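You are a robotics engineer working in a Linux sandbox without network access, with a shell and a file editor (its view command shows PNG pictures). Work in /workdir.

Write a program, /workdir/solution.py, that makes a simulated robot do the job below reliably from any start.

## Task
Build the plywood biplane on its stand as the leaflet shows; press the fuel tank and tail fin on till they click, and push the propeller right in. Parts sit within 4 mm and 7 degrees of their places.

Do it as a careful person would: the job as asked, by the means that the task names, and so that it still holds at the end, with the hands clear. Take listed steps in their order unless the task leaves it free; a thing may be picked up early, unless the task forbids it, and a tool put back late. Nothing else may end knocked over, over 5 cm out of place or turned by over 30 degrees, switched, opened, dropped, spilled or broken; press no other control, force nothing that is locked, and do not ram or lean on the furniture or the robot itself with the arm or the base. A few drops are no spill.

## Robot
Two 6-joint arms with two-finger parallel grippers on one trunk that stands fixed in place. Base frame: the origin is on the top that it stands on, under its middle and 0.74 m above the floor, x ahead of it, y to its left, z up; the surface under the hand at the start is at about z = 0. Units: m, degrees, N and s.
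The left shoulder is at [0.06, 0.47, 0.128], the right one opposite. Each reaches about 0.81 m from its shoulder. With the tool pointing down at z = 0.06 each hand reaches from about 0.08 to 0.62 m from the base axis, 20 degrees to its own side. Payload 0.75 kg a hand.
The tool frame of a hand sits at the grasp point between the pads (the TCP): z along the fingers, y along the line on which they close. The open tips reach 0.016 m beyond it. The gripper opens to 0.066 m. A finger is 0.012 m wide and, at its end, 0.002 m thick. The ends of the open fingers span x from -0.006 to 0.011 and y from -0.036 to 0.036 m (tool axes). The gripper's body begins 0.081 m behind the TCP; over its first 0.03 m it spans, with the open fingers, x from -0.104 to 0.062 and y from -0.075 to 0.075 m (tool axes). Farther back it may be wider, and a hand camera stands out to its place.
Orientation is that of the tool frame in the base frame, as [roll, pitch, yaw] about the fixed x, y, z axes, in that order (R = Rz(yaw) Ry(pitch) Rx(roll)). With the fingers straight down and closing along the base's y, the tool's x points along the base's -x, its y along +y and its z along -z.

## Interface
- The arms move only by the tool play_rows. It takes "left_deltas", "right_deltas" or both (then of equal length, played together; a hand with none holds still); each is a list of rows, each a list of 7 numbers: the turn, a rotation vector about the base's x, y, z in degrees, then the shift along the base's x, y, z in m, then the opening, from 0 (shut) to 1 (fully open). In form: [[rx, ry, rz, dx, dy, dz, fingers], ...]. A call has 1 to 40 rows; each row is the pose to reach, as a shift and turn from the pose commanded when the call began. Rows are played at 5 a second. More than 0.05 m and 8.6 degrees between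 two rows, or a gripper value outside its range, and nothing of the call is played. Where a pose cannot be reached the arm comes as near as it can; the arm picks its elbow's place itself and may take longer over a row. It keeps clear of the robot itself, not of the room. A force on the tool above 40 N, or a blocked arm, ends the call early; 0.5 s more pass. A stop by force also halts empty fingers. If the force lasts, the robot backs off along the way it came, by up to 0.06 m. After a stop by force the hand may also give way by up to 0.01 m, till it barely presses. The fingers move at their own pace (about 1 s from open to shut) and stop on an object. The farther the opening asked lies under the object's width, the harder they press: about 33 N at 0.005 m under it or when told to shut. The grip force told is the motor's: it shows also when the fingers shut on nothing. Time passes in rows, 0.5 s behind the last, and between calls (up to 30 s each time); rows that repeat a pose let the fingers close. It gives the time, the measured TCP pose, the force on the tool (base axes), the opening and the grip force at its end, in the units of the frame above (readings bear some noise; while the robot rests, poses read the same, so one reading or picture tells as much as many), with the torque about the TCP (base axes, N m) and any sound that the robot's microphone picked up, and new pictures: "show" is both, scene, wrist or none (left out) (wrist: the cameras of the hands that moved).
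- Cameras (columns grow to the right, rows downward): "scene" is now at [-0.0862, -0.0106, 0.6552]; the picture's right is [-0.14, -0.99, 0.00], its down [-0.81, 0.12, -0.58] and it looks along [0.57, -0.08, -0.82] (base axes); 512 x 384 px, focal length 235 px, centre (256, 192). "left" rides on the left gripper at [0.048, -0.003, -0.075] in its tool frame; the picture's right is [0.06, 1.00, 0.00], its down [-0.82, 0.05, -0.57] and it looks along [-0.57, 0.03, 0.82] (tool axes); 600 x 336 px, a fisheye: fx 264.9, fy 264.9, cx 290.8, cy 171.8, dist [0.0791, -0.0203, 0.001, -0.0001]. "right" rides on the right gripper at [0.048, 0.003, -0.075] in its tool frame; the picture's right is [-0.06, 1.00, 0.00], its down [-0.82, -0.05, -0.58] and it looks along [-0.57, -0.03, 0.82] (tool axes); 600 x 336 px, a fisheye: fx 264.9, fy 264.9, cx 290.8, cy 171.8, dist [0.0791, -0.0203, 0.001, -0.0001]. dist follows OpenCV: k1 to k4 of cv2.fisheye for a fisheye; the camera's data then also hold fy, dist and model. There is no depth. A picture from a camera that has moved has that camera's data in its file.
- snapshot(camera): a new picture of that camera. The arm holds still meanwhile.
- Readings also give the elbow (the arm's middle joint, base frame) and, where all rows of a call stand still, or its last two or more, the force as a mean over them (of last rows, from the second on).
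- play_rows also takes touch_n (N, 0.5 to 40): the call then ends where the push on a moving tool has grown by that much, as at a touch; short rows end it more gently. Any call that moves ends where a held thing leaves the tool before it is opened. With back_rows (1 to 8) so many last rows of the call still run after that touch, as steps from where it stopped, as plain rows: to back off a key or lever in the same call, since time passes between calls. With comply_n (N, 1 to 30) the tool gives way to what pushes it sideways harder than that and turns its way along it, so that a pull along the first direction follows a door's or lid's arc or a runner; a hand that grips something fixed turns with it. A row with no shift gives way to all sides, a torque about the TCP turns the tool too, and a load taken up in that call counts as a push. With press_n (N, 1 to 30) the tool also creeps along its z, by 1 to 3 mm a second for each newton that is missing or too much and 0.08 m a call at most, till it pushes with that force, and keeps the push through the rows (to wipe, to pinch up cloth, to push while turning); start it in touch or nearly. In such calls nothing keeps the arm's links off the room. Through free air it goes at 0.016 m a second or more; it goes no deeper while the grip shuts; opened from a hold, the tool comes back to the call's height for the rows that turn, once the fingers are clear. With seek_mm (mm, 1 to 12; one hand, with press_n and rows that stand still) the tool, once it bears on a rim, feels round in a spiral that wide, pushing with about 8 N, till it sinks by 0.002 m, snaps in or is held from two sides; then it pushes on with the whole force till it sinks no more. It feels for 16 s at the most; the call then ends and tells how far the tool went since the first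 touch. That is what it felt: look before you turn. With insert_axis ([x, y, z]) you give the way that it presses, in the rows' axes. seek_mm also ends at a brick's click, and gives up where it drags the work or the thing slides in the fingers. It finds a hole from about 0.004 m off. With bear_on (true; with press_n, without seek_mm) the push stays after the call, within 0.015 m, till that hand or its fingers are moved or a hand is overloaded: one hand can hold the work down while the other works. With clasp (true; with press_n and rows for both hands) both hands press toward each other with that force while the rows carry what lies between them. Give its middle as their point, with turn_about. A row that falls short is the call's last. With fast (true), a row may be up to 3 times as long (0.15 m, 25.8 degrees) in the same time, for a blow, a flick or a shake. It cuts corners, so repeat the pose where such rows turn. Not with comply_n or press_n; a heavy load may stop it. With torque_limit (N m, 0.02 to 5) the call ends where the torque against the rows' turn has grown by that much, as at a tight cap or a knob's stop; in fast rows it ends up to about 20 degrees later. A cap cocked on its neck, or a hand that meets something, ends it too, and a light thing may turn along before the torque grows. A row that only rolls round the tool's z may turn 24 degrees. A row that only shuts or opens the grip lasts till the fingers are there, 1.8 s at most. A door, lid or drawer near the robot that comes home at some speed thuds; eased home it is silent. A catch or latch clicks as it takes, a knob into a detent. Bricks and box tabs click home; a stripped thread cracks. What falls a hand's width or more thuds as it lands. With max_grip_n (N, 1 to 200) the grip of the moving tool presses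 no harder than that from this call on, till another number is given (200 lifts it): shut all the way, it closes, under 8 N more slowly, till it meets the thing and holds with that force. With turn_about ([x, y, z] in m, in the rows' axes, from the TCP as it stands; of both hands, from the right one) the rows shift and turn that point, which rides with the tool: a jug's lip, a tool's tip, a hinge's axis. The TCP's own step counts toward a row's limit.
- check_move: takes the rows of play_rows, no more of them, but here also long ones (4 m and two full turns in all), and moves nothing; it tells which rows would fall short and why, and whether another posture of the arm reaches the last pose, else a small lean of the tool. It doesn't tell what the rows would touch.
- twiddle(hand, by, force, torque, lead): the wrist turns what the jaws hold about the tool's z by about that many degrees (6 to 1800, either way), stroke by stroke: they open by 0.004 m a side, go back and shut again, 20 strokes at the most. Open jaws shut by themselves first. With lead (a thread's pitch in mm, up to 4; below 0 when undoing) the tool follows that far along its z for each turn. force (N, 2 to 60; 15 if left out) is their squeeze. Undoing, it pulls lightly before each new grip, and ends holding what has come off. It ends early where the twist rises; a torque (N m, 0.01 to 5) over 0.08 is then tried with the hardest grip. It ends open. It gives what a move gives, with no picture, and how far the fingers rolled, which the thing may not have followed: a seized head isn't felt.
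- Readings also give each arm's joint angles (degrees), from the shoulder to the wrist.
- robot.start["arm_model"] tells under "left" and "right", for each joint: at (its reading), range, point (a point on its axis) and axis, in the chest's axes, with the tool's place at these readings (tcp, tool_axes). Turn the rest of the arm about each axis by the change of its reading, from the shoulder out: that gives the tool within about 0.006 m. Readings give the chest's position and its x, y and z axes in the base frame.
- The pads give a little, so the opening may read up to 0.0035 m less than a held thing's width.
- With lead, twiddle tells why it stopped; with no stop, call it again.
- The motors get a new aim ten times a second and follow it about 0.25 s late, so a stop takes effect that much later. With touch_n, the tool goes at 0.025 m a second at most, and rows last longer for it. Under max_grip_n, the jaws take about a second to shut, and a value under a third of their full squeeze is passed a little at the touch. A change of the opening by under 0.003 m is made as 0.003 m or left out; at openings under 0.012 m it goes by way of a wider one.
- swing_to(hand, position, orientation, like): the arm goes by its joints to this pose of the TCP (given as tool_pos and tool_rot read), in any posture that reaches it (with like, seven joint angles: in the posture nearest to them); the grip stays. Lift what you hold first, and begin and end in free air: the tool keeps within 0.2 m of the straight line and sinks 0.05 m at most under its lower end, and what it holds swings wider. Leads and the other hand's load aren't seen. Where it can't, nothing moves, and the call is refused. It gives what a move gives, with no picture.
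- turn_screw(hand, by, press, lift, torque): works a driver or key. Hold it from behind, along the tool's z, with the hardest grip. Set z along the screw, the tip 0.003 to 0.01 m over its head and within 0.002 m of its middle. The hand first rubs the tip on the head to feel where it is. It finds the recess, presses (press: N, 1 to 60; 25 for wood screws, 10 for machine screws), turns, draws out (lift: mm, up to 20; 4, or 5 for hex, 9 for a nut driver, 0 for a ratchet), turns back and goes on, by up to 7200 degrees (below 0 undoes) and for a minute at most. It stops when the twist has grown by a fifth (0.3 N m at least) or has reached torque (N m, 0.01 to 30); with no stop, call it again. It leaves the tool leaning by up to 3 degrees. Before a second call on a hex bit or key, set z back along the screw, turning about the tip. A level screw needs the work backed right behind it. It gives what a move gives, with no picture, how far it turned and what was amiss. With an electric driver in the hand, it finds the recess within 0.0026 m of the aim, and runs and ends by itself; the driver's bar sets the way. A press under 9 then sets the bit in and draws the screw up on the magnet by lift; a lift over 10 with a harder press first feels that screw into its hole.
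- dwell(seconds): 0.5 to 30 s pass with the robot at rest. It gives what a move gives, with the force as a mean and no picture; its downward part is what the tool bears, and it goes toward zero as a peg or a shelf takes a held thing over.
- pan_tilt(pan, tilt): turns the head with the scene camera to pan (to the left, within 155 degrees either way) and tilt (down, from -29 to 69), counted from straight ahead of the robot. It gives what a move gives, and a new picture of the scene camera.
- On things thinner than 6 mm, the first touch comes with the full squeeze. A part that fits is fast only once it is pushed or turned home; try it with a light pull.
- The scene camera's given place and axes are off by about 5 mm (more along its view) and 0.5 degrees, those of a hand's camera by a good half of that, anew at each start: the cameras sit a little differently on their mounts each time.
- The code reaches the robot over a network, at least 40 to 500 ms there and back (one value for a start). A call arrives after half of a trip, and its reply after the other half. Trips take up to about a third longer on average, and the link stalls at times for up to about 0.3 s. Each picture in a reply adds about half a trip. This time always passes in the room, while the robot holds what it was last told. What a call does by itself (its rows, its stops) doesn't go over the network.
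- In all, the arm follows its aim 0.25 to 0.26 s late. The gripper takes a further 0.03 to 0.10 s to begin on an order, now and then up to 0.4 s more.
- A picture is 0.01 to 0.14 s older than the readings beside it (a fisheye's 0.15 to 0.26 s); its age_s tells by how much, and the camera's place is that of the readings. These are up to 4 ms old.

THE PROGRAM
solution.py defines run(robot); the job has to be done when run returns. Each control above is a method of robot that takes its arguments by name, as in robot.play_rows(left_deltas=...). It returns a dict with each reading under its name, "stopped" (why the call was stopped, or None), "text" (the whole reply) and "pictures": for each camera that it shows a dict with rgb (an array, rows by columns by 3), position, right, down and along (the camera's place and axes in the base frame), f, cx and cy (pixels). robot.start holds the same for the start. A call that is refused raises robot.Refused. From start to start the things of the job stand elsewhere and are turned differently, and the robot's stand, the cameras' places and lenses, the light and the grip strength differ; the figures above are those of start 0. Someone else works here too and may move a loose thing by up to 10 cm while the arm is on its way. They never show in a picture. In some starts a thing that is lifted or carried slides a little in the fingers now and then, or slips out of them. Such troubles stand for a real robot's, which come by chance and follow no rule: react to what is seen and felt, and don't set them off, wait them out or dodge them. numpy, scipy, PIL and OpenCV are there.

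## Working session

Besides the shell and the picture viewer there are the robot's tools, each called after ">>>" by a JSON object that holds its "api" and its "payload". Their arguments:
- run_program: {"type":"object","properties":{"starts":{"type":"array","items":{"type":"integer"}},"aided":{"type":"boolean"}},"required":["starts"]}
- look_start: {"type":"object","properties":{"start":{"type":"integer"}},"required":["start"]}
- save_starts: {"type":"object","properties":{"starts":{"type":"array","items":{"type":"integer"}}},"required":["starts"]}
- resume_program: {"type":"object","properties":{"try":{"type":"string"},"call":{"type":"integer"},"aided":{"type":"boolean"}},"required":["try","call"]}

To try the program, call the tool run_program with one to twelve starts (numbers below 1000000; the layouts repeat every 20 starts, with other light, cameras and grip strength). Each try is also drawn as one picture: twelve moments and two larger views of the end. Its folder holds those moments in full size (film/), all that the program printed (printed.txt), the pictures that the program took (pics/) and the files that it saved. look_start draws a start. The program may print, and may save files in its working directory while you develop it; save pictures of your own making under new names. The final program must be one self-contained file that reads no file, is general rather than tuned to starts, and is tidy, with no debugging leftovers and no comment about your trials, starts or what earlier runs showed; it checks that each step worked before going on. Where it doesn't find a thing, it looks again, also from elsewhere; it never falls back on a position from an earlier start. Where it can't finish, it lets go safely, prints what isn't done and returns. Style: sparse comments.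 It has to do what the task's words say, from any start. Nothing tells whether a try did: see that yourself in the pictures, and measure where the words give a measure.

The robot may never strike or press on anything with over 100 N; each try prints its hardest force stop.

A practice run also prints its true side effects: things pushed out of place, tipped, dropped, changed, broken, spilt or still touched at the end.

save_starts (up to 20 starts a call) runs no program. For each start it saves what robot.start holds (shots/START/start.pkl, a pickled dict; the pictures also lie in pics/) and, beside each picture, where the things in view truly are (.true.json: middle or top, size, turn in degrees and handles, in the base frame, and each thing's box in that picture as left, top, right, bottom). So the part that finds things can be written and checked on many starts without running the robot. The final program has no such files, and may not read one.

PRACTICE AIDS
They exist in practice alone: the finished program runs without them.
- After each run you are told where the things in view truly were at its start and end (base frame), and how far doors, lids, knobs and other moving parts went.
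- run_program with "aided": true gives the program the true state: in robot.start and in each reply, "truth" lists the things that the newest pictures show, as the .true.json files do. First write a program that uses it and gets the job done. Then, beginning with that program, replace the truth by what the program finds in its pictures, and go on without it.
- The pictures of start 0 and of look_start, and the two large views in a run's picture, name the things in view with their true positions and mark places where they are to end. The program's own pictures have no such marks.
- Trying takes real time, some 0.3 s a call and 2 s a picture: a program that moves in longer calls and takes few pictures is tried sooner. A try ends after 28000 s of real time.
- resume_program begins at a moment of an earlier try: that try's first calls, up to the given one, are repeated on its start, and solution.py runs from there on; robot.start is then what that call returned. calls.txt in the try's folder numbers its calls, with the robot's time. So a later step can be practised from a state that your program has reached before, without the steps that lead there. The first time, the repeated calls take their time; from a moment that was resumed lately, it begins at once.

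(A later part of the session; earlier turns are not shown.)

```bash
cd /workdir; sed -n 1,420p solution.py
```

```text
"""Builds the plywood biplane on its stand.

The edges of known shapes are fitted to the pictures; one filter holds the poses of all things and the
errors of the arms. Grips, hand-overs and paths are planned on that model.
"""
import contextlib
import functools
import itertools

import cv2
import numpy as np
from scipy.spatial import ConvexHull
from scipy.spatial.transform import Rotation

MM, DEG = 1e-3, np.pi / 180
X, Y, Z = np.eye(3)
norm = np.linalg.norm


class Trouble(Exception):
    pass


# ---------------------------------------------------------------- poses and arm kinematics

def rx(a):
    c, s = np.cos(a), np.sin(a)
    return np.array([[1, 0, 0], [0, c, -s], [0, s, c]])


def ry(a):
    c, s = np.cos(a), np.sin(a)
    return np.array([[c, 0, s], [0, 1, 0], [-s, 0, c]])


def rz(a):
    c, s = np.cos(a), np.sin(a)
    return np.array([[c, -s, 0], [s, c, 0], [0, 0, 1]])


def turn(w):
    return Rotation.from_rotvec(w).as_matrix()


def rotvec(R):
    return Rotation.from_matrix(R).as_rotvec()


def skew(v):
    return np.array([[0, -v[2], v[1]], [v[2], 0, -v[0]], [-v[1], v[0], 0]])


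def unit(v):
    return v / (norm(v) + 1e-12)


def pose(R=None, p=(0, 0, 0)):
    T = np.eye(4)
    T[:3, 3] = p
    if R is not None:
        T[:3, :3] = R
    return T


def inv(T):
    return pose(T[:3, :3].T, -T[:3, 3] @ T[:3, :3])


def apply(T, p):
    return p @ T[:3, :3].T + T[:3, 3]


def shifted(T, d):
    return pose(T[:3, :3], T[:3, 3] + d)


def nudged(T, x):
    return pose(turn(x[3:]) @ T[:3, :3], T[:3, 3] + x[:3])


def between(A, B):
    """The shift and turn that lead from A to B."""
    return np.r_[B[:3, 3] - A[:3, 3], rotvec(B[:3, :3] @ A[:3, :3].T)]


def about(p):
    """Takes a small shift and turn about p to the same motion about the origin."""
    A = np.eye(6)
    A[:3, 3:] = skew(p)
    return A


def spread(shift, angle):
    """A covariance from standard deviations in mm and degrees."""
    return np.diag(np.r_[np.ones(3) * shift * MM, np.ones(3) * angle * DEG] ** 2)


SHOULDER = {'left': np.array([.06, .47, .128]), 'right': np.array([.06, -.47, .128])}
UPPER_ARM, FOREARM, WRIST_TO_TCP = np.array([.05955, 0, .3]), .3, .1998
LOWEST, HIGHEST = np.array([-130, -75, 21, -165, 10, -165]) * DEG, np.array([130, 66, 160, 165, 120, 165]) * DEG
DOWN = np.diag([-1., 1, -1])


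def chain(side, q):
    """The tool's pose, and a point on each joint's axis with its direction."""
    s = SHOULDER[side]
    R0 = rz(q[0])
    elbow = s + R0 @ ry(q[1]) @ UPPER_ARM
    R2 = R0 @ ry(q[1] + q[2])
    wrist = elbow + R2[:, 2] * FOREARM
    R4 = R2 @ rz(q[3]) @ ry(q[4])
    T = pose(R4 @ rz(q[5]), wrist + R4[:, 2] * WRIST_TO_TCP)
    return T, np.array([s, s, elbow, wrist, wrist, wrist]), np.array([Z, R0[:, 1], R0[:, 1], R2[:, 2], R4[:, 1], R4[:, 2]])


def fk(side, q):
    return chain(side, q)[0]


def ik(side, T):
    """Joint angles for a pose; beyond its reach the arm is stretched."""
    d = T[:3, 3] - T[:3, 2] * WRIST_TO_TCP - SHOULDER[side]
    upper, offset = norm(UPPER_ARM), np.arctan2(UPPER_ARM[0], UPPER_ARM[2])
    bend = np.arccos(min(max((d @ d - upper ** 2 - FOREARM ** 2) / (2 * upper * FOREARM), -1), 1))
    q0 = np.arctan2(d[1], d[0])
    q1 = np.arctan2(np.hypot(d[0], d[1]), d[2]) - np.arctan2(FOREARM * np.sin(bend), upper + FOREARM * np.cos(bend)) - offset
    M = (rz(q0) @ ry(q1 + bend + offset)).T @ T[:3, :3]
    return np.array([q0, q1, bend + offset, np.arctan2(M[1, 2], M[0, 2]),
                     np.arctan2(np.hypot(M[0, 2], M[1, 2]), M[2, 2]), np.arctan2(M[2, 1], -M[2, 0])])


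def gravity_torques(side, q):
    T, points, axes = chain(side, q)
    masses = [(1, .9, points[1] * .25 + points[2] * .75), (2, .7, points[2] * .4 + points[3] * .6),
              (5, .8, points[3] + T[:3, 2] * .09 - T[:3, 0] * .01)]
    return sum((np.cross(c - points, -9.81 * m * Z) * axes).sum(1) * (np.arange(6) <= j) for j, m, c in masses)


# ---------------------------------------------------------------- shapes

# name: colour when lit from above beside the mat's, and the range of its shades
COLOURS = {'mat': ((109, 135, 112), .45, 1.35), 'edge': ((128, 86, 56), .3, 1.6), 'ply': ((208, 182, 138), .33, 1.5),
           'grey': ((165, 157, 150), .5, 1.45), 'green': ((112, 175, 104), .35, 1.4), 'yellow': ((212, 159, 48), .55, 1.5),
           'red': ((159, 53, 42), .4, 1.5), 'white': ((232, 224, 212), .42, 1.5), 'blue': ((74, 118, 172), .25, 1.5),
           'dark': ((66, 61, 58), .15, 1.6), 'brass': ((150, 112, 45), .3, 1.8), 'blade': ((170, 105, 59), .35, 1.8)}
MATERIALS = list(COLOURS)
MAT, DARK, GREY, WHITE = map(MATERIALS.index, ('mat', 'dark', 'grey', 'white'))


class Prism:
    """An outline with holes (in mm), drawn out along an axis. Quiet ones only hide and block."""

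    def __init__(self, axis, lo, hi, rings, cap, side='edge', quiet=False):
        self.order = {'x': [1, 2, 0], 'y': [0, 2, 1], 'z': [0, 1, 2]}[axis]
        self.back, self.quiet, self.rings = np.argsort(self.order), quiet, []
        for k, ring in enumerate(rings):
            p = np.array(ring, float) * MM
            area = np.sum(p[:, 0] * np.roll(p[:, 1], -1) - p[:, 1] * np.roll(p[:, 0], -1))
            self.rings.append(p if (area > 0) == (k == 0) else p[::-1])
        self.a = np.vstack(self.rings)
        self.e = np.vstack([np.roll(p, -1, 0) - p for p in self.rings])
        self.n = np.c_[self.e[:, ::-1] * [1, -1] / norm(self.e, axis=1)[:, None], np.zeros(len(self.e))]
        self.span = np.array([[*self.a.min(0), lo * MM], [*self.a.max(0), hi * MM]])
        self.box = self.span[:, self.back]
        self.normals = np.vstack([self.n, -Z, Z])[:, self.back]
        self.materials = np.array([MATERIALS.index(m) for m in [side] * len(self.n) + [cap] * 2])

    def inside(self, p):
        y = p[:, 1:2] - self.a[:, 1]
        crossed = (y >= 0) != (y >= self.e[:, 1])
        return (crossed & (p[:, :1] < self.a[:, 0] + y * self.e[:, 0] / (self.e[:, 1] + 1e-15))).sum(1) % 2 == 1

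    def hit(self, o, d):
        """Distance and face for rays from o along d."""
        o, d = o[self.order], d[:, self.order] + 1e-12
        near, far = np.sort((self.span[:, 2:] - o[2]) / d[:, 2], axis=0)
        w = self.a - o[:2]
        facing = d[:, :1] * self.e[:, 1] - d[:, 1:2] * self.e[:, 0] + 1e-18
        t = (w[:, 0] * self.e[:, 1] - w[:, 1] * self.e[:, 0]) / facing
        u = (w[:, 0] * d[:, 1:2] - w[:, 1] * d[:, :1]) / facing
        t[(facing > 0) | (u < 0) | (u > 1) | (t < np.maximum(near, 0)[:, None]) | (t > far[:, None])] = np.inf
        cap = (near > 0) & self.inside(o[:2] + d[:, :2] * near[:, None])
        return np.where(cap, near, t.min(1)), np.where(cap, len(self.n) + (d[:, 2] < 0), t.argmin(1))

    def distance(self, p):
        p = p[:, self.order]
        w = p[:, None, :2] - self.a
        u = np.clip((w * self.e).sum(2) / (self.e ** 2).sum(1), 0, 1)
        flat = np.sqrt(((w - u[..., None] * self.e) ** 2).sum(2).min(1)) * np.where(self.inside(p), -1, 1)
        along = np.maximum(self.span[0, 2] - p[:, 2], p[:, 2] - self.span[1, 2])
        return np.hypot(np.maximum(flat, 0), np.maximum(along, 0)) + np.minimum(np.maximum(flat, along), 0)

    def edges(self):
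        """Rows of start, end and the normals of the two faces that meet there."""
        rows, k, (lo, hi) = [], 0, self.span[:, 2]
        for ring in self.rings:
            n = self.n[k:k + len(ring)]
            k += len(ring)
            for i, (p, q) in enumerate(zip(ring, np.roll(ring, -1, 0))):
                rows += [[[*p, lo], [*q, lo], n[i], -Z], [[*p, hi], [*q, hi], n[i], Z], [[*p, lo], [*p, hi], n[i], n[i - 1]]]
        return np.array(rows)[:, :, self.back]


class Hull:
    """The convex body round some points (in mm)."""

    def __init__(self, points, material, quiet=True):
        self.hull, self.quiet = ConvexHull(np.array(points, float) * MM), quiet
        planes = np.unique(self.hull.equations.round(7), axis=0)
        self.normals, self.offsets = planes[:, :3], planes[:, 3]
        self.materials = np.full(len(planes), MATERIALS.index(material))
        self.box = np.array([self.hull.min_bound, self.hull.max_bound])

    def hit(self, o, d):
        facing = d @ self.normals.T + 1e-15
        t = -(self.normals @ o + self.offsets) / facing
        enter, leave = np.where(facing < 0, t, -np.inf), np.where(facing > 0, t, np.inf).min(1)
        near = enter.max(1)
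        return np.where((near > 0) & (near < leave), near, np.inf), enter.argmax(1)

    def distance(self, p):
        return (p @ self.normals.T + self.offsets).max(1)

    def edges(self):
        h, n = self.hull, self.hull.equations[:, :3]
        return np.array([[*h.points[np.delete(h.simplices[i], k)], n[i], n[j]]
                         for i, row in enumerate(h.neighbors) for k, j in enumerate(row) if i < j and n[i] @ n[j] < .9999])


def along_edges(lines, step):
    length = norm(lines[:, 1] - lines[:, 0], axis=1)
    count = np.maximum(np.round(length / step), 1).astype(int)
    which = np.repeat(np.arange(len(count)), count)
    u = np.concatenate([(np.arange(c) + .5) / c for c in count])[:, None]
    return which, lines[which, 0] * (1 - u) + lines[which, 1] * u, (length / count)[which]


class Shape:
    def __init__(self, *pieces, step=4 * MM):
        self.pieces = pieces
        self.boxes = np.array([p.box for p in pieces])
        self.lo, self.hi = self.boxes[:, 0].min(0), self.boxes[:, 1].max(0)
        self.mid, self.radius = (self.lo + self.hi) / 2, norm(self.hi - self.lo) / 2
        self.materials, self.area = np.unique(np.concatenate([p.materials for p in pieces])), np.prod(np.sort(self.hi - self.lo)[1:])
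        lines = np.vstack([p.edges() for p in pieces])
        self.corners = np.unique(lines[:, :2].reshape(-1, 3), axis=0)
        self.skin = np.vstack([self.corners, along_edges(lines[norm(lines[:, 1] - lines[:, 0], axis=1) > step * 1.2], step)[1]])
        shown = np.concatenate([np.full(len(p.edges()), not p.quiet) for p in pieces])
        self.lines = lines[shown] if shown.any() else lines[:1]
        self.line, self.p, self.gap = along_edges(self.lines, 1.2 * MM)
        a, b, self.n1, self.n2 = self.lines[self.line].transpose(1, 0, 2)
        self.t = (b - a) / norm(b - a, axis=1)[:, None]
        self.crease = (self.n1 * self.n2).sum(1) < .75

    def nearest(self, p, limit):
        """The least distance of the points, if it is under the limit."""
        p = p[((p > self.lo - limit) & (p < self.hi + limit)).all(1)]
        for piece in self.pieces if len(p) else ():
            near = p[((p > piece.box[0] - max(limit, 0)) & (p < piece.box[1] + max(limit, 0))).all(1)]
            if len(near):
                limit = min(limit, piece.distance(near).min())
        return limit


def gap(first, second, limit):
    """The least distance between two lists of (shape, pose), if it is under the limit."""
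    for a, A in first:
        centre = apply(A, a.mid)
        for b, B in second:
            local = (centre - B[:3, 3]) @ B[:3, :3]
            if norm(np.maximum(np.maximum(b.lo - local, local - b.hi), 0)) < a.radius + limit:
                M = inv(B) @ A
                limit = a.nearest(apply(inv(M), b.skin), b.nearest(apply(M, a.skin), limit))
    return limit


def cast(bodies, o, d, floor=True):
    """First hits of rays on (shape, pose) pairs or the table: distance, body, material, normal."""
    t = np.where((d[:, 2] < -1e-3) & floor, -o[2] / np.minimum(d[:, 2], -1e-3), 9.)
    body, material, normal = np.full(len(d), -1), np.full(len(d), MAT), np.tile(Z, (len(d), 1))
    for i, (shape, T) in enumerate(bodies):
        c = apply(T, shape.mid) - o
        some = np.flatnonzero(c @ c - np.maximum(d @ c, 0) ** 2 < shape.radius ** 2)
        if not len(some):
            continue
        start, way = (o - T[:3, 3]) @ T[:3, :3], d[some] @ T[:3, :3]
        over = np.ascontiguousarray(1 / (way.T + 1e-12))
        for piece in shape.pieces:
            t0, t1 = (piece.box - start)[..., None] * over
            k = np.flatnonzero(np.maximum(np.minimum(t0, t1).max(0), 0) < np.minimum(np.maximum(t0, t1).min(0), t[some]) + 1e-9)
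            if len(k):
                far, f = piece.hit(start, way[k])
                first = far < t[some[k]]
                k, f = some[k[first]], f[first]
                t[k], body[k] = far[first], i
                material[k], normal[k] = piece.materials[f], piece.normals[f] @ T[:3, :3].T
    return t, body, material, normal


# ---------------------------------------------------------------- the kit (mm; x along the span, y to the tail, z up)

def rect(w, h, x=0, y=0):
    return [(x - w / 2, y - h / 2), (x + w / 2, y - h / 2), (x + w / 2, y + h / 2), (x - w / 2, y + h / 2)]


def rounded(w, h, r, y=0, steps=3):
    return [(sx * (w / 2 - r) + r * np.cos(a), y + sy * (h / 2 - r) + r * np.sin(a))
            for k, (sx, sy) in enumerate([(1, 1), (-1, 1), (-1, -1), (1, -1)]) for a in (k + np.arange(steps + 1) / steps) * np.pi / 2]


def disc(r, steps, y):
    return [(r * np.cos(a), y + r * np.sin(a)) for a in np.arange(steps) * 2 * np.pi / steps]


def mirrored(half):
    return half + [(-x, y) for x, y in half[::-1] if x]


def tab(a, b, top):
    return [(a, top - 1.25), (a + 1.25, top), (b - 1.25, top), (b, top - 1.25)]


def block(x, y, z, material='dark'):
    return Hull([(a, b, c) for a in x for b in y for c in z], material)


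def wing(span, chord, corner, colour):
    slots = [rect(SLOT, 20), rect(SLOT, 26, 78), rect(SLOT, 26, -78)]
    return Shape(Prism('z', 0, 6, [rounded(span, chord, corner), *slots], colour))


def leaflet(margin):
    front = -96 - margin / 4
    return Shape(Prism('x', -210 - margin, 210 + margin, [[(front, 0), (96, 0), (70, 265), (front + 156, 265)]], 'white', 'white'), step=15 * MM)


def finger(sign):
    blade = [(x, sign * y, z) for x, y, z in [(-.9, 0, 16), (8.9, 0, 16), (8.9, 2, 16), (-.9, 2, 16),
                                              (-19.6, 5.2, -37), (20.8, 5.2, -37), (20.8, 20.4, -37), (-19.6, 20.4, -37)]]
    knuckle = [(x, sign * y, z) for x, z in [(-19, -37), (22, -37), (29, -43), (30, -52), (25, -60), (22, -82), (-22, -82), (-26, -58)] for y in (5.5, 24)]
    shape = Shape(Hull(blade, 'dark', quiet=False), Hull(knuckle, 'dark'))
    shape.crease[:] = False
    return shape


SLOT = 6.3
BLADE = [(0, 0), (5, 1.35), (8.3, 4), (22, 2), (38, 5), (42, 10), (38, 15), (22, 18), (8.3, 16), (5, 18.65), (0, 20)]
SHAPES = {
    'stand': Shape(Prism('z', 1.8, 20, [rounded(124, 184, 14), rect(24.2, SLOT, 0, -26)], 'green'),
                   Prism('x', -6, 6, [[(60, 20), (82, 20), (77, 82), (65, 82)]], 'green')),
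    'wing board': Shape(Prism('z', 0, 16, [rounded(260, 200, 6)], 'grey'),
                        *[block((x - 4, x + 4), y, (16, 25), 'ply')
                          for xs, y in (((-55, 55), (48, 88)), ((-55, 55), (-23, 13)), ((-92, -52), (-89, -63))) for x in xs]),
    'fuselage board': Shape(Prism('z', 0, 16, [rounded(250, 190, 6), rect(24, 6, -66, -48), rect(6, 26, 16.5, -46), rect(6, 26, 54.5, -46)], 'grey'),
                            Prism('x', 76, 90, [[(-40, 16), (-20, 16), (-20, 50), (-26, 50), (-26, 40), (-34, 40), (-34, 50), (-40, 50)]], 'ply', quiet=True),
                            block((93, 105), (-36, -24), (16, 33), 'ply'), block((-54, -34), (49, 55), (16, 29), 'ply'),
                            block((45, 61), (44, 60), (16, 33), 'ply')),
    'leaflet': leaflet(16),
    'undercarriage': Shape(
        Prism('y', -3, 3, [mirrored([(12, 0), (12, 12), (17, 12), (17, 23), (38, 23), (38, 33), (13.4, 46)]), [(-15.4, 31), (15.4, 31), (0, 40.3)]], 'ply'),
        Prism('z', 46, 52, [rounded(30, 36, 3.2, steps=2)], 'ply'),
        Prism('x', -3, 3, [[(-10, 52), *tab(-10, 10, 71), (10, 52)]], 'ply'),
        *[Prism('x', x, x + 6, [disc(15, 20, 28)], 'dark', 'dark') for x in (38, -44)],
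        *[Prism('x', x, x + 2, [disc(5, 8, 28)], 'red', quiet=True) for x in (44, -46)]),
    'lower wing': wing(204, 42, 17, 'yellow'),
    'upper wing': wing(240, 48, 20.5, 'red'),
    'fuselage': Shape(
        Prism('x', -9.25, 9.25, [[(-83.5, 28.7), (-72.8, 34.7), (-2.9, 34.7), (1.1, 25.7), (17.1, 25.7), (21.1, 32.7), (49.2, 25.7), (83.2, 25.7),
                                  (83.2, 16), (58, 16), (1.5, 0), (-61.5, 0), (-74.8, 2), (-83.5, 9.8)]], 'red'),
        Prism('x', -3, 3, [[(-50.5, 34.7), (-45, 51.9), (-38.9, 51.9), *tab(-38.9, -18.9, 70), (-18.9, 51.9), (-12.8, 51.9), (-7.2, 34.7)]], 'ply'),
        Prism('x', -3, 3, [[(60.1, 25.7), *tab(60.1, 76.1, 43.7), (76.1, 25.7)]], 'ply')),
    'strut': Shape(Prism('x', -3, 3, [mirrored([(11.8, 0), (13, 1.2), (13, 6), (18, 6), (18, 16.5), (6, 32), (18, 47.5), (18, 58), (13, 58), (13, 62.8), (11.8, 64)]),
                                      [(-10, 51.8), (10, 51.8), (0, 37)], [(-10, 12.2), (10, 12.2), (0, 27)]], 'ply')),
    'tailplane': Shape(Prism('z', 0, 6, [mirrored([(9.2, -17), (40, -1), (44, 7), (40, 17)]), rect(SLOT, 16)], 'yellow')),
    'tank': Shape(Prism('z', 0, 12.8, [rounded(20, 36, 6.5), rect(SLOT, 20)], 'blue', 'blue')),
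    'fin': Shape(Prism('z', 0, 12.9, [rounded(16, 28, 3, -1.2, 2), rect(SLOT, 16, 0, -1.2)], 'white', 'white'),
                 Prism('x', -3, 3, [[(-13.9, 12.9), (1.9, 41), (10.9, 42.8), (15.8, 35.8), (12.7, 12.9)]], 'white', 'white')),
    'propeller': Shape(Prism('y', -11.5, -5.5, [mirrored(BLADE)], 'blade', 'blade'), Prism('y', -5.5, 17, [disc(2.8, 12, 10)], 'brass', 'brass'),
                       Hull([(x, y, z) for r, y in ((8, -11.5), (7, -14), (3, -17.5)) for x, z in disc(r, 10, 10)], 'red')),
}
FINGERS, PAD = (finger(1), finger(-1)), np.array([4, 0, 12]) * MM
PALM = Shape(block((-26, 26), (-76, 76), (-112, -81)), block((-30, 30), (-30, 30), (-200, -112)),
             block((-105, -26), (-26, 26), (-135, -72)), block((26, 63), (-14, 14), (-95, -76)), step=8 * MM)


# ---------------------------------------------------------------- pictures

def tones(rgb):
    v = np.log(rgb + 8.)
    return np.stack([v[..., 0] - v[..., 1], v[..., 2] - v[..., 1], v.mean(-1)], -1)


LEVELS = tones(np.stack(np.meshgrid(*[((np.arange(40) + .5) / 2.5) ** 2] * 3, indexing='ij'), -1).reshape(-1, 3)).astype(np.float32)


def colour_table(mat):
    """How unlike each colour is to each material, in a light that gives the mat this colour.

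    A second table also allows for warm shade and strong glare.
    """
    def unlike(shades):
        cost = np.inf
        for t in tones(np.minimum(shades, 255)).astype(np.float32):
            chroma = .045 + .085 * np.hypot(t[0], t[1]) + 2 * np.exp(-t[2])
            bleached = 7 * max(1 - abs(t[0] / tones(mat)[0]) / .7, 0) * (not strict)
            cost = np.minimum(cost, (LEVELS - t) ** 2 @ np.float32([chroma ** -2, chroma ** -2, .16 ** -2]) + bleached)
        return cost / 2

    strict, odd = [], []
    for colour, darkest, brightest in COLOURS.values():
        shades = np.outer(np.geomspace(darkest, brightest, 9), np.array(colour) * mat / COLOURS['mat'][0])
        sheen = np.maximum(shades.max(1, keepdims=True) - 230, 0) * .45 + shades.mean(1, keepdims=True) * .1
        odd.append(unlike(np.vstack([shades[:-1] * [.7, .6, .42], shades[-2] + np.outer((60, 95, 130), (.9, 1, 1.2))])) + 1.5)
        strict.append(unlike(np.vstack([shades, shades + sheen])))
    return np.transpose(strict), np.minimum(strict, odd).T


class Picture:
    def __init__(self, data, camera):
        self.camera, self.lens = camera, data.get('dist')
```

>>> {"api": "run_program", "payload": {"starts": [450,451,452,453,454,455,456,457,458,459,460,461], "aided": false}}

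```text
start 450: the program ran to its end; ended at 1023 s after 481 calls; force stops 0; side effects: none; picture: runs/069_start450/film.png
truly, at the start (base frame, m): biplane stand middle [0.301, -0.08, 0.041], turned -122.0 degrees; undercarriage middle [0.302, -0.284, 0.04], turned -91.0 degrees; lower wing middle [0.327, 0.207, 0.028], turned -95.0 degrees; fuselage middle [0.358, -0.539, 0.035], turned -101.0 degrees; wing strut middle [0.302, -0.366, 0.036], turned -91.0 degrees; wing strut middle [0.301, -0.404, 0.036], turned -91.0 degrees; upper wing middle [0.4, 0.201, 0.028], turned -95.0 degrees; tailplane middle [0.262, 0.284, 0.028], turned -95.0 degrees; propeller middle [0.316, -0.441, 0.043], turned -1.0 degrees; fuel tank middle [0.161, 0.301, 0.007], turned 143.0 degrees; tail fin middle [0.177, 0.168, 0.006], turned 131.0 degrees; wing parts board middle [0.332, 0.207, 0.013], turned -95.0 degrees; biplane leaflet middle [0.576, -0.014, 0.133], turned -89.0 degrees; fuselage parts board middle [0.348, -0.351, 0.025], turned -91.0 degrees
truly, at the end (base frame, m): biplane stand middle [0.301, -0.08, 0.041], turned -122.0 degrees; undercarriage middle [0.279, -0.066, 0.043], turned 59.0 degrees; lower wing middle [0.279, -0.067, 0.063], turned -121.0 degrees; fuselage middle [0.303, -0.081, 0.101], turned -122.0 degrees; wing strut middle [0.238, -0.133, 0.092], turned 58.0 degrees; wing strut middle [0.319, 0.0, 0.092], turned -122.0 degrees; upper wing middle [0.279, -0.066, 0.121], turned -121.0 degrees; tailplane middle [0.361, -0.118, 0.095], turned -121.0 degrees; propeller middle [0.236, -0.04, 0.086], turned -122.0 degrees; fuel tank middle [0.279, -0.066, 0.131], turned -122.0 degrees; tail fin middle [0.363, -0.118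, 0.12], turned -122.0 degrees; fuselage parts board middle [0.347, -0.351, 0.025], turned -91.0 degrees; wing parts board middle [0.332, 0.207, 0.013], turned -95.0 degrees; biplane leaflet middle [0.576, -0.014, 0.133], turned -89.0 degrees
The biplane is built.

start 451: the program ran to its end; ended at 846 s after 403 calls; force stops 0; side effects: none; picture: runs/069_start451/film.png
truly, at the start (base frame, m): biplane stand middle [0.25, -0.059, 0.041], turned 41.0 degrees; undercarriage middle [0.237, -0.274, 0.04], turned -89.0 degrees; lower wing middle [0.278, 0.279, 0.028], turned -89.0 degrees; fuselage middle [0.122, -0.28, 0.035], turned -22.0 degrees; wing strut middle [0.241, -0.356, 0.036], turned -89.0 degrees; wing strut middle [0.241, -0.394, 0.036], turned -89.0 degrees; upper wing middle [0.351, 0.28, 0.028], turned -89.0 degrees; tailplane middle [0.206, 0.35, 0.028], turned -89.0 degrees; propeller middle [0.258, -0.43, 0.043], turned 1.0 degrees; fuel tank middle [0.11, 0.3, 0.007], turned -13.0 degrees; tail fin middle [0.133, 0.154, 0.006], turned -50.0 degrees; wing parts board middle [0.283, 0.279, 0.013], turned -89.0 degrees; biplane leaflet middle [0.52, -0.042, 0.133], turned -86.0 degrees; fuselage parts board middle [0.286, -0.339, 0.025], turned -89.0 degrees
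truly, at the end (base frame, m): biplane stand middle [0.25, -0.058, 0.041], turned 42.0 degrees; undercarriage middle [0.267, -0.077, 0.043], turned 42.0 degrees; lower wing middle [0.267, -0.077, 0.063], turned -139.0 degrees; fuselage middle [0.249, -0.056, 0.101], turned 41.0 degrees; wing strut middle [0.326, -0.026, 0.092], turned 42.0 degrees; wing strut middle [0.209, -0.129, 0.092], turned -139.0 degrees; upper wing middle [0.267, -0.077, 0.121], turned 42.0 degrees; tailplane middle [0.204, -0.004, 0.095], turned 41.0 degrees; propeller middle [0.3, -0.115, 0.086], turned 42.0 degrees; fuel tank middle [0.267, -0.077, 0.131], turned -139.0 degrees; tail fin middle [0.203, -0.003, 0.12], turned 41.0 degrees; fuselage parts board middle [0.285, -0.339, 0.025], turned -89.0 degrees; wing parts board middle [0.283, 0.279, 0.013], turned -89.0 degrees; biplane leaflet middle [0.52, -0.042, 0.133], turned -86.0 degrees
The biplane is built.

start 452: the program ran to its end; ended at 822 s after 395 calls; force stops 0; side effects: none; picture: runs/069_start452/film.png
truly, at the start (base frame, m): biplane stand middle [0.292, 0.022, 0.041], turned 15.0 degrees; undercarriage middle [0.288, -0.18, 0.04], turned -87.0 degrees; lower wing middle [0.336, 0.332, 0.028], turned -92.0 degrees; fuselage middle [0.391, -0.225, 0.051], turned -177.0 degrees; wing strut middle [0.295, -0.262, 0.036], turned -87.0 degrees; wing strut middle [0.297, -0.3, 0.036], turned -87.0 degrees; upper wing middle [0.409, 0.33, 0.028], turned -92.0 degrees; tailplane middle [0.267, 0.406, 0.028], turned -92.0 degrees; propeller middle [0.315, -0.336, 0.043], turned 3.0 degrees; fuel tank middle [0.197, 0.368, 0.007], turned -17.0 degrees; tail fin middle [0.231, 0.185,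 0.006], turned 16.0 degrees; wing parts board middle [0.341, 0.332, 0.013], turned -92.0 degrees; fuselage parts board middle [0.34, -0.244, 0.025], turned -87.0 degrees; biplane leaflet middle [0.591, 0.094, 0.133], turned -96.0 degrees
truly, at the end (base frame, m): biplane stand middle [0.291, 0.021, 0.041], turned 15.0 degrees; undercarriage middle [0.297, -0.004, 0.043], turned 15.0 degrees; lower wing middle [0.297, -0.004, 0.063], turned 15.0 degrees; fuselage middle [0.291, 0.023, 0.101], turned 14.0 degrees; wing strut middle [0.373, 0.016, 0.092], turned 15.0 degrees; wing strut middle [0.222, -0.025, 0.092], turned -165.0 degrees; upper wing middle [0.297, -0.004, 0.121], turned -165.0 degrees; tailplane middle [0.274, 0.09, 0.095], turned 14.0 degrees; propeller middle [0.309, -0.053, 0.086], turned 14.0 degrees; fuel tank middle [0.297, -0.004, 0.131], turned -166.0 degrees; tail fin middle [0.274, 0.091, 0.12], turned 14.0 degrees; wing parts board middle [0.341, 0.332, 0.013], turned -92.0 degrees; fuselage parts board middle [0.337, -0.244, 0.025], turned -87.0 degrees; biplane leaflet middle [0.591, 0.094, 0.133], turned -96.0 degrees
The biplane is built.

start 453: the program ran to its end; ended at 941 s after 455 calls; force stops 1, the hardest at 40 N; side effects: none; picture: runs/069_start453/film.png
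truly, at the start (base frame, m): biplane stand middle [0.297, -0.028, 0.041], turned 56.0 degrees; undercarriage middle [0.091, -0.233, 0.036], turned -2.0 degrees; lower wing middle [0.275, 0.259, 0.028], turned -84.0 degrees; fuselage middle [0.295, -0.169, 0.035], turned 88.0 degrees; wing strut middle [0.258, -0.365, 0.036], turned -85.0 degrees; wing strut middle [0.262, -0.403, 0.036], turned -85.0 degrees; upper wing middle [0.347, 0.266, 0.028], turned -84.0 degrees; tailplane middle [0.197, 0.323, 0.028], turned -84.0 degrees; propeller middle [0.281, -0.438, 0.043], turned 5.0 degrees; fuel tank middle [0.131, 0.131, 0.007], turned -84.0 degrees; tail fin middle [0.276, 0.114, 0.006], turned 35.0 degrees; fuselage parts board middle [0.303, -0.345, 0.025], turned -85.0 degrees; wing parts board middle [0.28, 0.259, 0.013], turned -84.0 degrees; biplane leaflet middle [0.562, -0.054, 0.133], turned -92.0 degrees
truly, at the end (base frame, m): biplane stand middle [0.225, 0.01, 0.041], turned 57.0 degrees; undercarriage middle [0.246, -0.004, 0.043], turned 57.0 degrees; lower wing middle [0.246, -0.004, 0.063], turned -123.0 degrees; fuselage middle [0.222, 0.012, 0.101], turned 58.0 degrees; wing strut middle [0.289, 0.061, 0.092], turned -123.0 degrees; wing strut middle [0.204, -0.069, 0.092], turned -123.0 degrees; upper wing middle [0.246, -0.003, 0.121], turned -123.0 degrees; tailplane middle [0.164, 0.048, 0.095], turned 57.0 degrees; propeller middle [0.288, -0.03, 0.086], turned 59.0 degrees; fuel tank middle [0.246, -0.004, 0.131], turned -121.0 degrees; tail fin middle [0.163, 0.049, 0.12], turned 59.0 degrees; fuselage parts board middle [0.302, -0.345, 0.025], turned -85.0 degrees; wing parts board middle [0.28, 0.259, 0.013], turned -84.0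 degrees; biplane leaflet middle [0.562, -0.054, 0.133], turned -92.0 degrees
a move ended early: stopped in row 9 (left hand): the force on the tool passed its limit at 40 N (the readings are from after the stop); the commanded pose is now the measured one
The biplane is built.

start 454: the program ran to its end; ended at 914 s after 430 calls; force stops 0; side effects: none; picture: runs/069_start454/film.png
truly, at the start (base frame, m): biplane stand middle [0.344, 0.059, 0.041], turned 41.0 degrees; undercarriage middle [0.303, -0.154, 0.04], turned -91.0 degrees; lower wing middle [0.339, 0.333, 0.028], turned -82.0 degrees; fuselage middle [0.402, -0.206, 0.051], turned 179.0 degrees; wing strut middle [0.304, -0.236, 0.036], turned -91.0 degrees; wing strut middle [0.303, -0.274, 0.036], turned -91.0 degrees; upper wing middle [0.411, 0.343, 0.028], turned -82.0 degrees; tailplane middle [0.258, 0.394, 0.028], turned -82.0 degrees; propeller middle [0.319, -0.311, 0.043], turned -1.0 degrees; fuel tank middle [0.178, 0.278, 0.007], turned 64.0 degrees; tail fin middle [0.175, 0.191, 0.006], turned 135.0 degrees; fuselage parts board middle [0.35, -0.221, 0.025], turned -91.0 degrees; wing parts board middle [0.343, 0.333, 0.013], turned -82.0 degrees; biplane leaflet middle [0.596, 0.09, 0.133], turned -83.0 degrees
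truly, at the end (base frame, m): biplane stand middle [0.342, 0.054, 0.041], turned 40.0 degrees; undercarriage middle [0.358, 0.034, 0.043], turned -140.0 degrees; lower wing middle [0.358, 0.034, 0.063], turned -141.0 degrees; fuselage middle [0.341, 0.056, 0.101], turned 38.0 degrees; wing strut middle [0.419, 0.083, 0.092], turned 39.0 degrees; wing strut middle [0.298, -0.016, 0.092], turned -141.0 degrees; upper wing middle [0.358, 0.034, 0.121], turned -141.0 degrees; tailplane middle [0.298, 0.11, 0.095], turned 38.0 degrees; propeller middle [0.389, -0.005, 0.086], turned 39.0 degrees; fuel tank middle [0.358, 0.034, 0.131], turned -142.0 degrees; tail fin middle [0.297, 0.111, 0.12], turned 39.0 degrees; wing parts board middle [0.343, 0.333, 0.013], turned -82.0 degrees; fuselage parts board middle [0.349, -0.223, 0.025], turned -91.0 degrees; biplane leaflet middle [0.596, 0.09, 0.133], turned -83.0 degrees
The biplane is built.

start 455: the program ran to its end; ended at 963 s after 430 calls; force stops 0; side effects: none; picture: runs/069_start455/film.png
truly, at the start (base frame, m): biplane stand middle [0.286, -0.029, 0.041], turned -94.0 degrees; undercarriage middle [0.249, -0.239, 0.04], turned -98.0 degrees; lower wing middle [0.264, 0.243, 0.028], turned -84.0 degrees; fuselage middle [0.34, -0.303, 0.051], turned 172.0 degrees; wing strut middle [0.239, -0.321, 0.036], turned -98.0 degrees; wing strut middle [0.233, -0.358, 0.036], turned -98.0 degrees; upper wing middle [0.336, 0.25, 0.028], turned -84.0 degrees; tailplane middle [0.186, 0.307, 0.028], turned -84.0 degrees; propeller middle [0.244, -0.397, 0.043], turned -8.0 degrees; fuel tank middle [0.159, 0.171, 0.018], turned 98.0 degrees; tail fin middle [0.261, 0.086, 0.006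], turned -31.0 degrees; biplane leaflet middle [0.539, 0.001, 0.133], turned -96.0 degrees; fuselage parts board middle [0.287, -0.311, 0.025], turned -98.0 degrees; wing parts board middle [0.268, 0.243, 0.013], turned -84.0 degrees
truly, at the end (base frame, m): biplane stand middle [0.286, -0.032, 0.041], turned -93.0 degrees; undercarriage middle [0.26, -0.03, 0.043], turned -93.0 degrees; lower wing middle [0.26, -0.03, 0.063], turned -93.0 degrees; fuselage middle [0.288, -0.032, 0.101], turned -93.0 degrees; wing strut middle [0.256, -0.108, 0.092], turned -93.0 degrees; wing strut middle [0.264, 0.048, 0.092], turned -93.0 degrees; upper wing middle [0.26, -0.03, 0.121], turned -93.0 degrees; tailplane middle [0.357, -0.035, 0.095], turned -92.0 degrees; propeller middle [0.21, -0.027, 0.086], turned -94.0 degrees; fuel tank middle [0.26, -0.03, 0.131], turned -93.0 degrees; tail fin middle [0.358, -0.035, 0.12], turned -94.0 degrees; fuselage parts board middle [0.286, -0.312, 0.025], turned -98.0 degrees; wing parts board middle [0.268, 0.243, 0.013], turned -84.0 degrees; biplane leaflet middle [0.539, 0.001, 0.133], turned -96.0 degrees
The biplane is built.

start 456: the program ran to its end; ended at 1079 s after 480 calls; force stops 0; side effects: none; picture: runs/069_start456/film.png
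truly, at the start (base frame, m): biplane stand middle [0.324, 0.061, 0.041], turned -117.0 degrees; undercarriage middle [0.277, -0.122, 0.04], turned -94.0 degrees; lower wing middle [0.297, 0.391, 0.028], turned -79.0 degrees; fuselage middle [0.373, -0.179, 0.051], turned 176.0 degrees; wing strut middle [0.273, -0.204, 0.036], turned -94.0 degrees; wing strut middle [0.271, -0.242, 0.036], turned -94.0 degrees; upper wing middle [0.369, 0.405, 0.028], turned -79.0 degrees; tailplane middle [0.214, 0.448, 0.028], turned -79.0 degrees; propeller middle [0.284, -0.279, 0.043], turned -4.0 degrees; fuel tank middle [0.232, 0.356, 0.023], turned 11.0 degrees; tail fin middle [0.283, 0.232, 0.006], turned -81.0 degrees; wing parts board middle [0.302, 0.392, 0.013], turned -79.0 degrees; fuselage parts board middle [0.32, -0.191, 0.025], turned -94.0 degrees; biplane leaflet middle [0.602, 0.09, 0.133], turned -88.0 degrees
truly, at the end (base frame, m): biplane stand middle [0.321, 0.055, 0.041], turned -115.0 degrees; undercarriage middle [0.297, 0.066, 0.043], turned -115.0 degrees; lower wing middle [0.298, 0.066, 0.063], turned -115.0 degrees; fuselage middle [0.323, 0.053, 0.101], turned -116.0 degrees; wing strut middle [0.264, -0.004, 0.092], turned 65.0 degrees; wing strut middle [0.331, 0.136, 0.092], turned -116.0 degrees; upper wing middle [0.298, 0.066, 0.121], turned -116.0 degrees; tailplane middle [0.384, 0.023, 0.095], turned -116.0 degrees; propeller middle [0.253, 0.088, 0.086], turned -118.0 degrees; fuel tank middle [0.297, 0.066, 0.131], turned 64.0 degrees; tail fin middle [0.386, 0.022, 0.12], turned -116.0 degrees; wing parts board middle [0.302, 0.392, 0.013], turned -79.0 degrees; fuselage parts board middle [0.319, -0.19, 0.025], turned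 -93.0 degrees; biplane leaflet middle [0.602, 0.09, 0.133], turned -88.0 degrees
The biplane is built.

start 457: the program ran to its end; ended at 1009 s after 423 calls; force stops 0; side effects: none; picture: runs/069_start457/film.png
truly, at the start (base frame, m): biplane stand middle [0.285, 0.077, 0.041], turned 89.0 degrees; undercarriage middle [0.311, -0.128, 0.04], turned -88.0 degrees; lower wing middle [0.328, 0.439, 0.028], turned -90.0 degrees; fuselage middle [0.413, -0.175, 0.051], turned -178.0 degrees; wing strut middle [0.316, -0.21, 0.036], turned -88.0 degrees; wing strut middle [0.317, -0.248, 0.036], turned -88.0 degrees; upper wing middle [0.401, 0.438, 0.028], turned -90.0 degrees; tailplane middle [0.258, 0.512, 0.028], turned -90.0 degrees; propeller middle [0.335, -0.284, 0.043], turned 2.0 degrees; fuel tank middle [0.192, 0.434, 0.007], turned -108.0 degrees; tail fin middle [0.153, 0.268, 0.006], turned -55.0 degrees; wing parts board middle [0.333, 0.439, 0.013], turned -90.0 degrees; fuselage parts board middle [0.361, -0.192, 0.025], turned -88.0 degrees
truly, at the end (base frame, m): biplane stand middle [0.282, 0.072, 0.041], turned 87.0 degrees; undercarriage middle [0.308, 0.071, 0.043], turned -93.0 degrees; lower wing middle [0.308, 0.071, 0.063], turned -93.0 degrees; fuselage middle [0.28, 0.072, 0.101], turned 88.0 degrees; wing strut middle [0.312, 0.149, 0.092], turned 87.0 degrees; wing strut middle [0.304, -0.007, 0.092], turned -93.0 degrees; upper wing middle [0.308, 0.071, 0.121], turned -93.0 degrees; tailplane middle [0.211, 0.074, 0.095], turned 88.0 degrees; propeller middle [0.358, 0.07, 0.086], turned 89.0 degrees; fuel tank middle [0.308, 0.071, 0.131], turned -91.0 degrees; tail fin middle [0.21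, 0.074, 0.12], turned 88.0 degrees; wing parts board middle [0.333, 0.439, 0.013], turned -90.0 degrees; fuselage parts board middle [0.359, -0.195, 0.025], turned -88.0 degrees; biplane leaflet middle [0.606, 0.045, 0.133], turned -89.0 degrees
The biplane is built.

start 458: the program ran to its end; ended at 949 s after 457 calls; force stops 0; side effects: none; picture: runs/069_start458/film.png
truly, at the start (base frame, m): biplane stand middle [0.297, 0.077, 0.041], turned -100.0 degrees; undercarriage middle [0.363, -0.335, 0.036], turned 172.0 degrees; lower wing middle [0.334, 0.433, 0.028], turned -79.0 degrees; fuselage middle [0.446, 0.17, 0.035], turned 3.0 degrees; wing strut middle [0.304, -0.181, 0.036], turned -92.0 degrees; wing strut middle [0.303, -0.219, 0.036], turned -92.0 degrees; upper wing middle [0.406, 0.447, 0.028], turned -79.0 degrees; tailplane middle [0.251, 0.491, 0.028], turned -79.0 degrees; propeller middle [0.318, -0.256, 0.043], turned -2.0 degrees; fuel tank middle [0.292, 0.261, 0.007], turned 53.0 degrees; tail fin middle [0.253, 0.191, 0.006], turned -174.0 degrees; fuselage parts board middle [0.351, -0.167, 0.025], turned -92.0 degrees; wing parts board middle [0.339, 0.434, 0.013], turned -79.0 degrees; biplane leaflet middle [0.604, 0.146, 0.133], turned -93.0 degrees
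truly, at the end (base frame, m): biplane stand middle [0.294, 0.072, 0.041], turned -99.0 degrees; undercarriage middle [0.269, 0.076, 0.043], turned -99.0 degrees; lower wing middle [0.269, 0.076, 0.063], turned -99.0 degrees; fuselage middle [0.297, 0.072, 0.101], turned -98.0 degrees; wing strut middle [0.257, -0.001, 0.092], turned -99.0 degrees; wing strut middle [0.28, 0.153, 0.092], turned -99.0 degrees; upper wing middle [0.269, 0.076, 0.121], turned -99.0 degrees; tailplane middle [0.364, 0.062, 0.095], turned -98.0 degrees; propeller middle [0.219, 0.083, 0.086], turned -99.0 degrees; fuel tank middle [0.269, 0.076, 0.131], turned 82.0 degrees; tail fin middle [0.366, 0.062, 0.12], turned -98.0 degrees; wing parts board middle [0.339, 0.434, 0.013], turned -79.0 degrees; fuselage parts board middle [0.351, -0.168, 0.025], turned -92.0 degrees; biplane leaflet middle [0.604, 0.146, 0.133], turned -93.0 degrees
The biplane is built.

start 459: the program ran to its end; ended at 996 s after 474 calls; force stops 0; side effects: none; picture: runs/069_start459/film.png
truly, at the start (base frame, m): biplane stand middle [0.278, -0.049, 0.041], turned 89.0 degrees; undercarriage middle [0.116, -0.16, 0.036], turned 63.0 degrees; lower wing middle [0.27, 0.259, 0.028], turned -58.0 degrees; fuselage middle [0.177, -0.342, 0.035], turned -178.0 degrees; wing strut middle [0.29, -0.36, 0.036], turned -88.0 degrees; wing strut middle [0.291, -0.398, 0.036], turned -88.0 degrees; upper wing middle [0.332, 0.297, 0.028], turned -58.0 degrees; tailplane middle [0.172, 0.282, 0.028], turned -58.0 degrees; propeller middle [0.308, -0.434, 0.043], turned 2.0 degrees; fuel tank middle [0.214, 0.152, 0.016], turned 87.0 degrees; tail fin middle [0.208, 0.118, 0.006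], turned 121.0 degrees; wing parts board middle [0.274, 0.261, 0.013], turned -58.0 degrees; fuselage parts board middle [0.336, -0.343, 0.025], turned -88.0 degrees; biplane leaflet middle [0.616, -0.034, 0.133], turned -88.0 degrees
truly, at the end (base frame, m): biplane stand middle [0.278, -0.05, 0.041], turned 88.0 degrees; undercarriage middle [0.304, -0.05, 0.043], turned -92.0 degrees; lower wing middle [0.304, -0.05, 0.063], turned -91.0 degrees; fuselage middle [0.276, -0.049, 0.101], turned 88.0 degrees; wing strut middle [0.306, 0.028, 0.092], turned -91.0 degrees; wing strut middle [0.303, -0.128, 0.092], turned -91.0 degrees; upper wing middle [0.304, -0.05, 0.121], turned -91.0 degrees; tailplane middle [0.207, -0.048, 0.095], turned 89.0 degrees; propeller middle [0.354, -0.051, 0.086], turned 90.0 degrees; fuel tank middle [0.304, -0.05, 0.131], turned 89.0 degrees; tail fin middle [0.206, -0.047, 0.12], turned 88.0 degrees; fuselage parts board middle [0.334, -0.343, 0.025], turned -89.0 degrees; wing parts board middle [0.274, 0.261, 0.013], turned -58.0 degrees; biplane leaflet middle [0.616, -0.034, 0.133], turned -88.0 degrees
The biplane is built.

start 460: the program ran to its end; ended at 1000 s after 420 calls; force stops 0; side effects: none; picture: runs/069_start460/film.png
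truly, at the start (base frame, m): biplane stand middle [0.252, -0.013, 0.041], turned 118.0 degrees; undercarriage middle [0.281, -0.161, 0.036], turned 176.0 degrees; lower wing middle [0.275, 0.263, 0.028], turned -91.0 degrees; fuselage middle [0.29, -0.547, 0.035], turned -94.0 degrees; wing strut middle [0.247, -0.376, 0.036], turned -93.0 degrees; wing strut middle [0.244, -0.414, 0.036], turned -93.0 degrees; upper wing middle [0.348, 0.262, 0.028], turned -91.0 degrees; tailplane middle [0.206, 0.336, 0.028], turned -91.0 degrees; propeller middle [0.258, -0.452, 0.043], turned -3.0 degrees; fuel tank middle [0.135, 0.202, 0.007], turned 89.0 degrees; tail fin middle [0.203, 0.177, 0.038], turned -1.0 degrees; biplane leaflet middle [0.534, -0.045, 0.133], turned -93.0 degrees; wing parts board middle [0.28, 0.263, 0.013], turned -91.0 degrees; fuselage parts board middle [0.293, -0.363, 0.025], turned -93.0 degrees
truly, at the end (base frame, m): biplane stand middle [0.251, -0.018, 0.041], turned 116.0 degrees; undercarriage middle [0.274, -0.007, 0.043], turned 116.0 degrees; lower wing middle [0.274, -0.007, 0.063], turned -64.0 degrees; fuselage middle [0.248, -0.019, 0.101], turned 116.0 degrees; wing strut middle [0.24, 0.063, 0.092], turned 116.0 degrees; wing strut middle [0.308, -0.077, 0.092], turned -64.0 degrees; upper wing middle [0.274, -0.007, 0.121], turned -64.0 degrees; tailplane middle [0.186, -0.049, 0.095], turned 116.0 degrees; propeller middle [0.319, 0.014, 0.086], turned 116.0 degrees; fuel tank middle [0.274, -0.007, 0.131], turned -64.0 degrees; tail fin middle [0.185, -0.049, 0.12], turned 115.0 degrees; fuselage parts board middle [0.292, -0.363, 0.025], turned -94.0 degrees; wing parts board middle [0.28, 0.263, 0.013], turned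 -91.0 degrees; biplane leaflet middle [0.534, -0.045, 0.133], turned -93.0 degrees
The biplane is built.

start 461: the program ran to its end; ended at 977 s after 432 calls; force stops 0; side effects: none; picture: runs/069_start461/film.png
truly, at the start (base frame, m): biplane stand middle [0.328, 0.07, 0.041], turned -101.0 degrees; undercarriage middle [0.294, -0.165, 0.04], turned -83.0 degrees; lower wing middle [0.33, 0.356, 0.028], turned -94.0 degrees; fuselage middle [0.167, -0.164, 0.035], turned -166.0 degrees; wing strut middle [0.307, -0.246, 0.036], turned -83.0 degrees; wing strut middle [0.312, -0.284, 0.036], turned -83.0 degrees; upper wing middle [0.403, 0.35, 0.028], turned -94.0 degrees; tailplane middle [0.265, 0.433, 0.028], turned -94.0 degrees; propeller middle [0.332, -0.318, 0.043], turned 7.0 degrees; fuel tank middle [0.194, 0.308, 0.007], turned 14.0 degrees; tail fin middle [0.17, 0.223, 0.006], turned -116.0 degrees; wing parts board middle [0.335, 0.355, 0.013], turned -94.0 degrees; fuselage parts board middle [0.35, -0.224, 0.025], turned -83.0 degrees; biplane leaflet middle [0.602, 0.047, 0.133], turned -93.0 degrees
truly, at the end (base frame, m): biplane stand middle [0.325, 0.066, 0.041], turned -100.0 degrees; undercarriage middle [0.299, 0.071, 0.043], turned -100.0 degrees; lower wing middle [0.299, 0.071, 0.063], turned -99.0 degrees; fuselage middle [0.327, 0.066, 0.101], turned -99.0 degrees; wing strut middle [0.287, -0.006, 0.092], turned -99.0 degrees; wing strut middle [0.312, 0.148, 0.092], turned -99.0 degrees; upper wing middle [0.299, 0.071, 0.121], turned -99.0 degrees; tailplane middle [0.395, 0.056, 0.095], turned -99.0 degrees; propeller middle [0.25, 0.078, 0.086], turned -99.0 degrees; fuel tank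 middle [0.299, 0.071, 0.131], turned 81.0 degrees; tail fin middle [0.397, 0.056, 0.12], turned -100.0 degrees; wing parts board middle [0.335, 0.355, 0.013], turned -94.0 degrees; fuselage parts board middle [0.35, -0.225, 0.025], turned -83.0 degrees; biplane leaflet middle [0.602, 0.047, 0.133], turned -93.0 degrees
The biplane is built.
```

```bash
cd /workdir; ls runs/069_start453 runs/069_start453/film; cat runs/069_start453/printed.txt; grep -n -i "stopp\|force" runs/069_start453/calls.txt | head -20; wc -l runs/069_start453/calls.txt; head -5 runs/069_start453/calls.txt; for d in runs/069_*; do echo $d; cat $d/printed.txt | cut -c1-200; done
```

```text
runs/069_start453:
calls.txt
film
film.png
pics
printed.txt
solution.py

runs/069_start453/film:
00_0s.png
01_31s.png
02_66s.png
03_95s.png
04_140s.png
05_210s.png
06_335s.png
07_464s.png
08_604s.png
09_714s.png
10_828s.png
11_941s.png
a move ended early: stopped in row 9 (left hand): the force on the tool passed its limit at 40 N (the readings are from after the stop); the commanded pose is now the measured one
The biplane is built.
455 runs/069_start453/calls.txt
1 2.8 s swing_to
2 2.9 s snapshot
3 4.8 s play_rows
4 4.8 s snapshot
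5 6.6 s play_rows
runs/069_start450
The biplane is built.
runs/069_start451
The biplane is built.
runs/069_start452
The biplane is built.
runs/069_start453
a move ended early: stopped in row 9 (left hand): the force on the tool passed its limit at 40 N (the readings are from after the stop); the commanded pose is now the measured one
The biplane is built.
runs/069_start454
The biplane is built.
runs/069_start455
The biplane is built.
runs/069_start456
The biplane is built.
runs/069_start457
The biplane is built.
runs/069_start458
The biplane is built.
runs/069_start459
The biplane is built.
runs/069_start460
The biplane is built.
runs/069_start461
The biplane is built.
```

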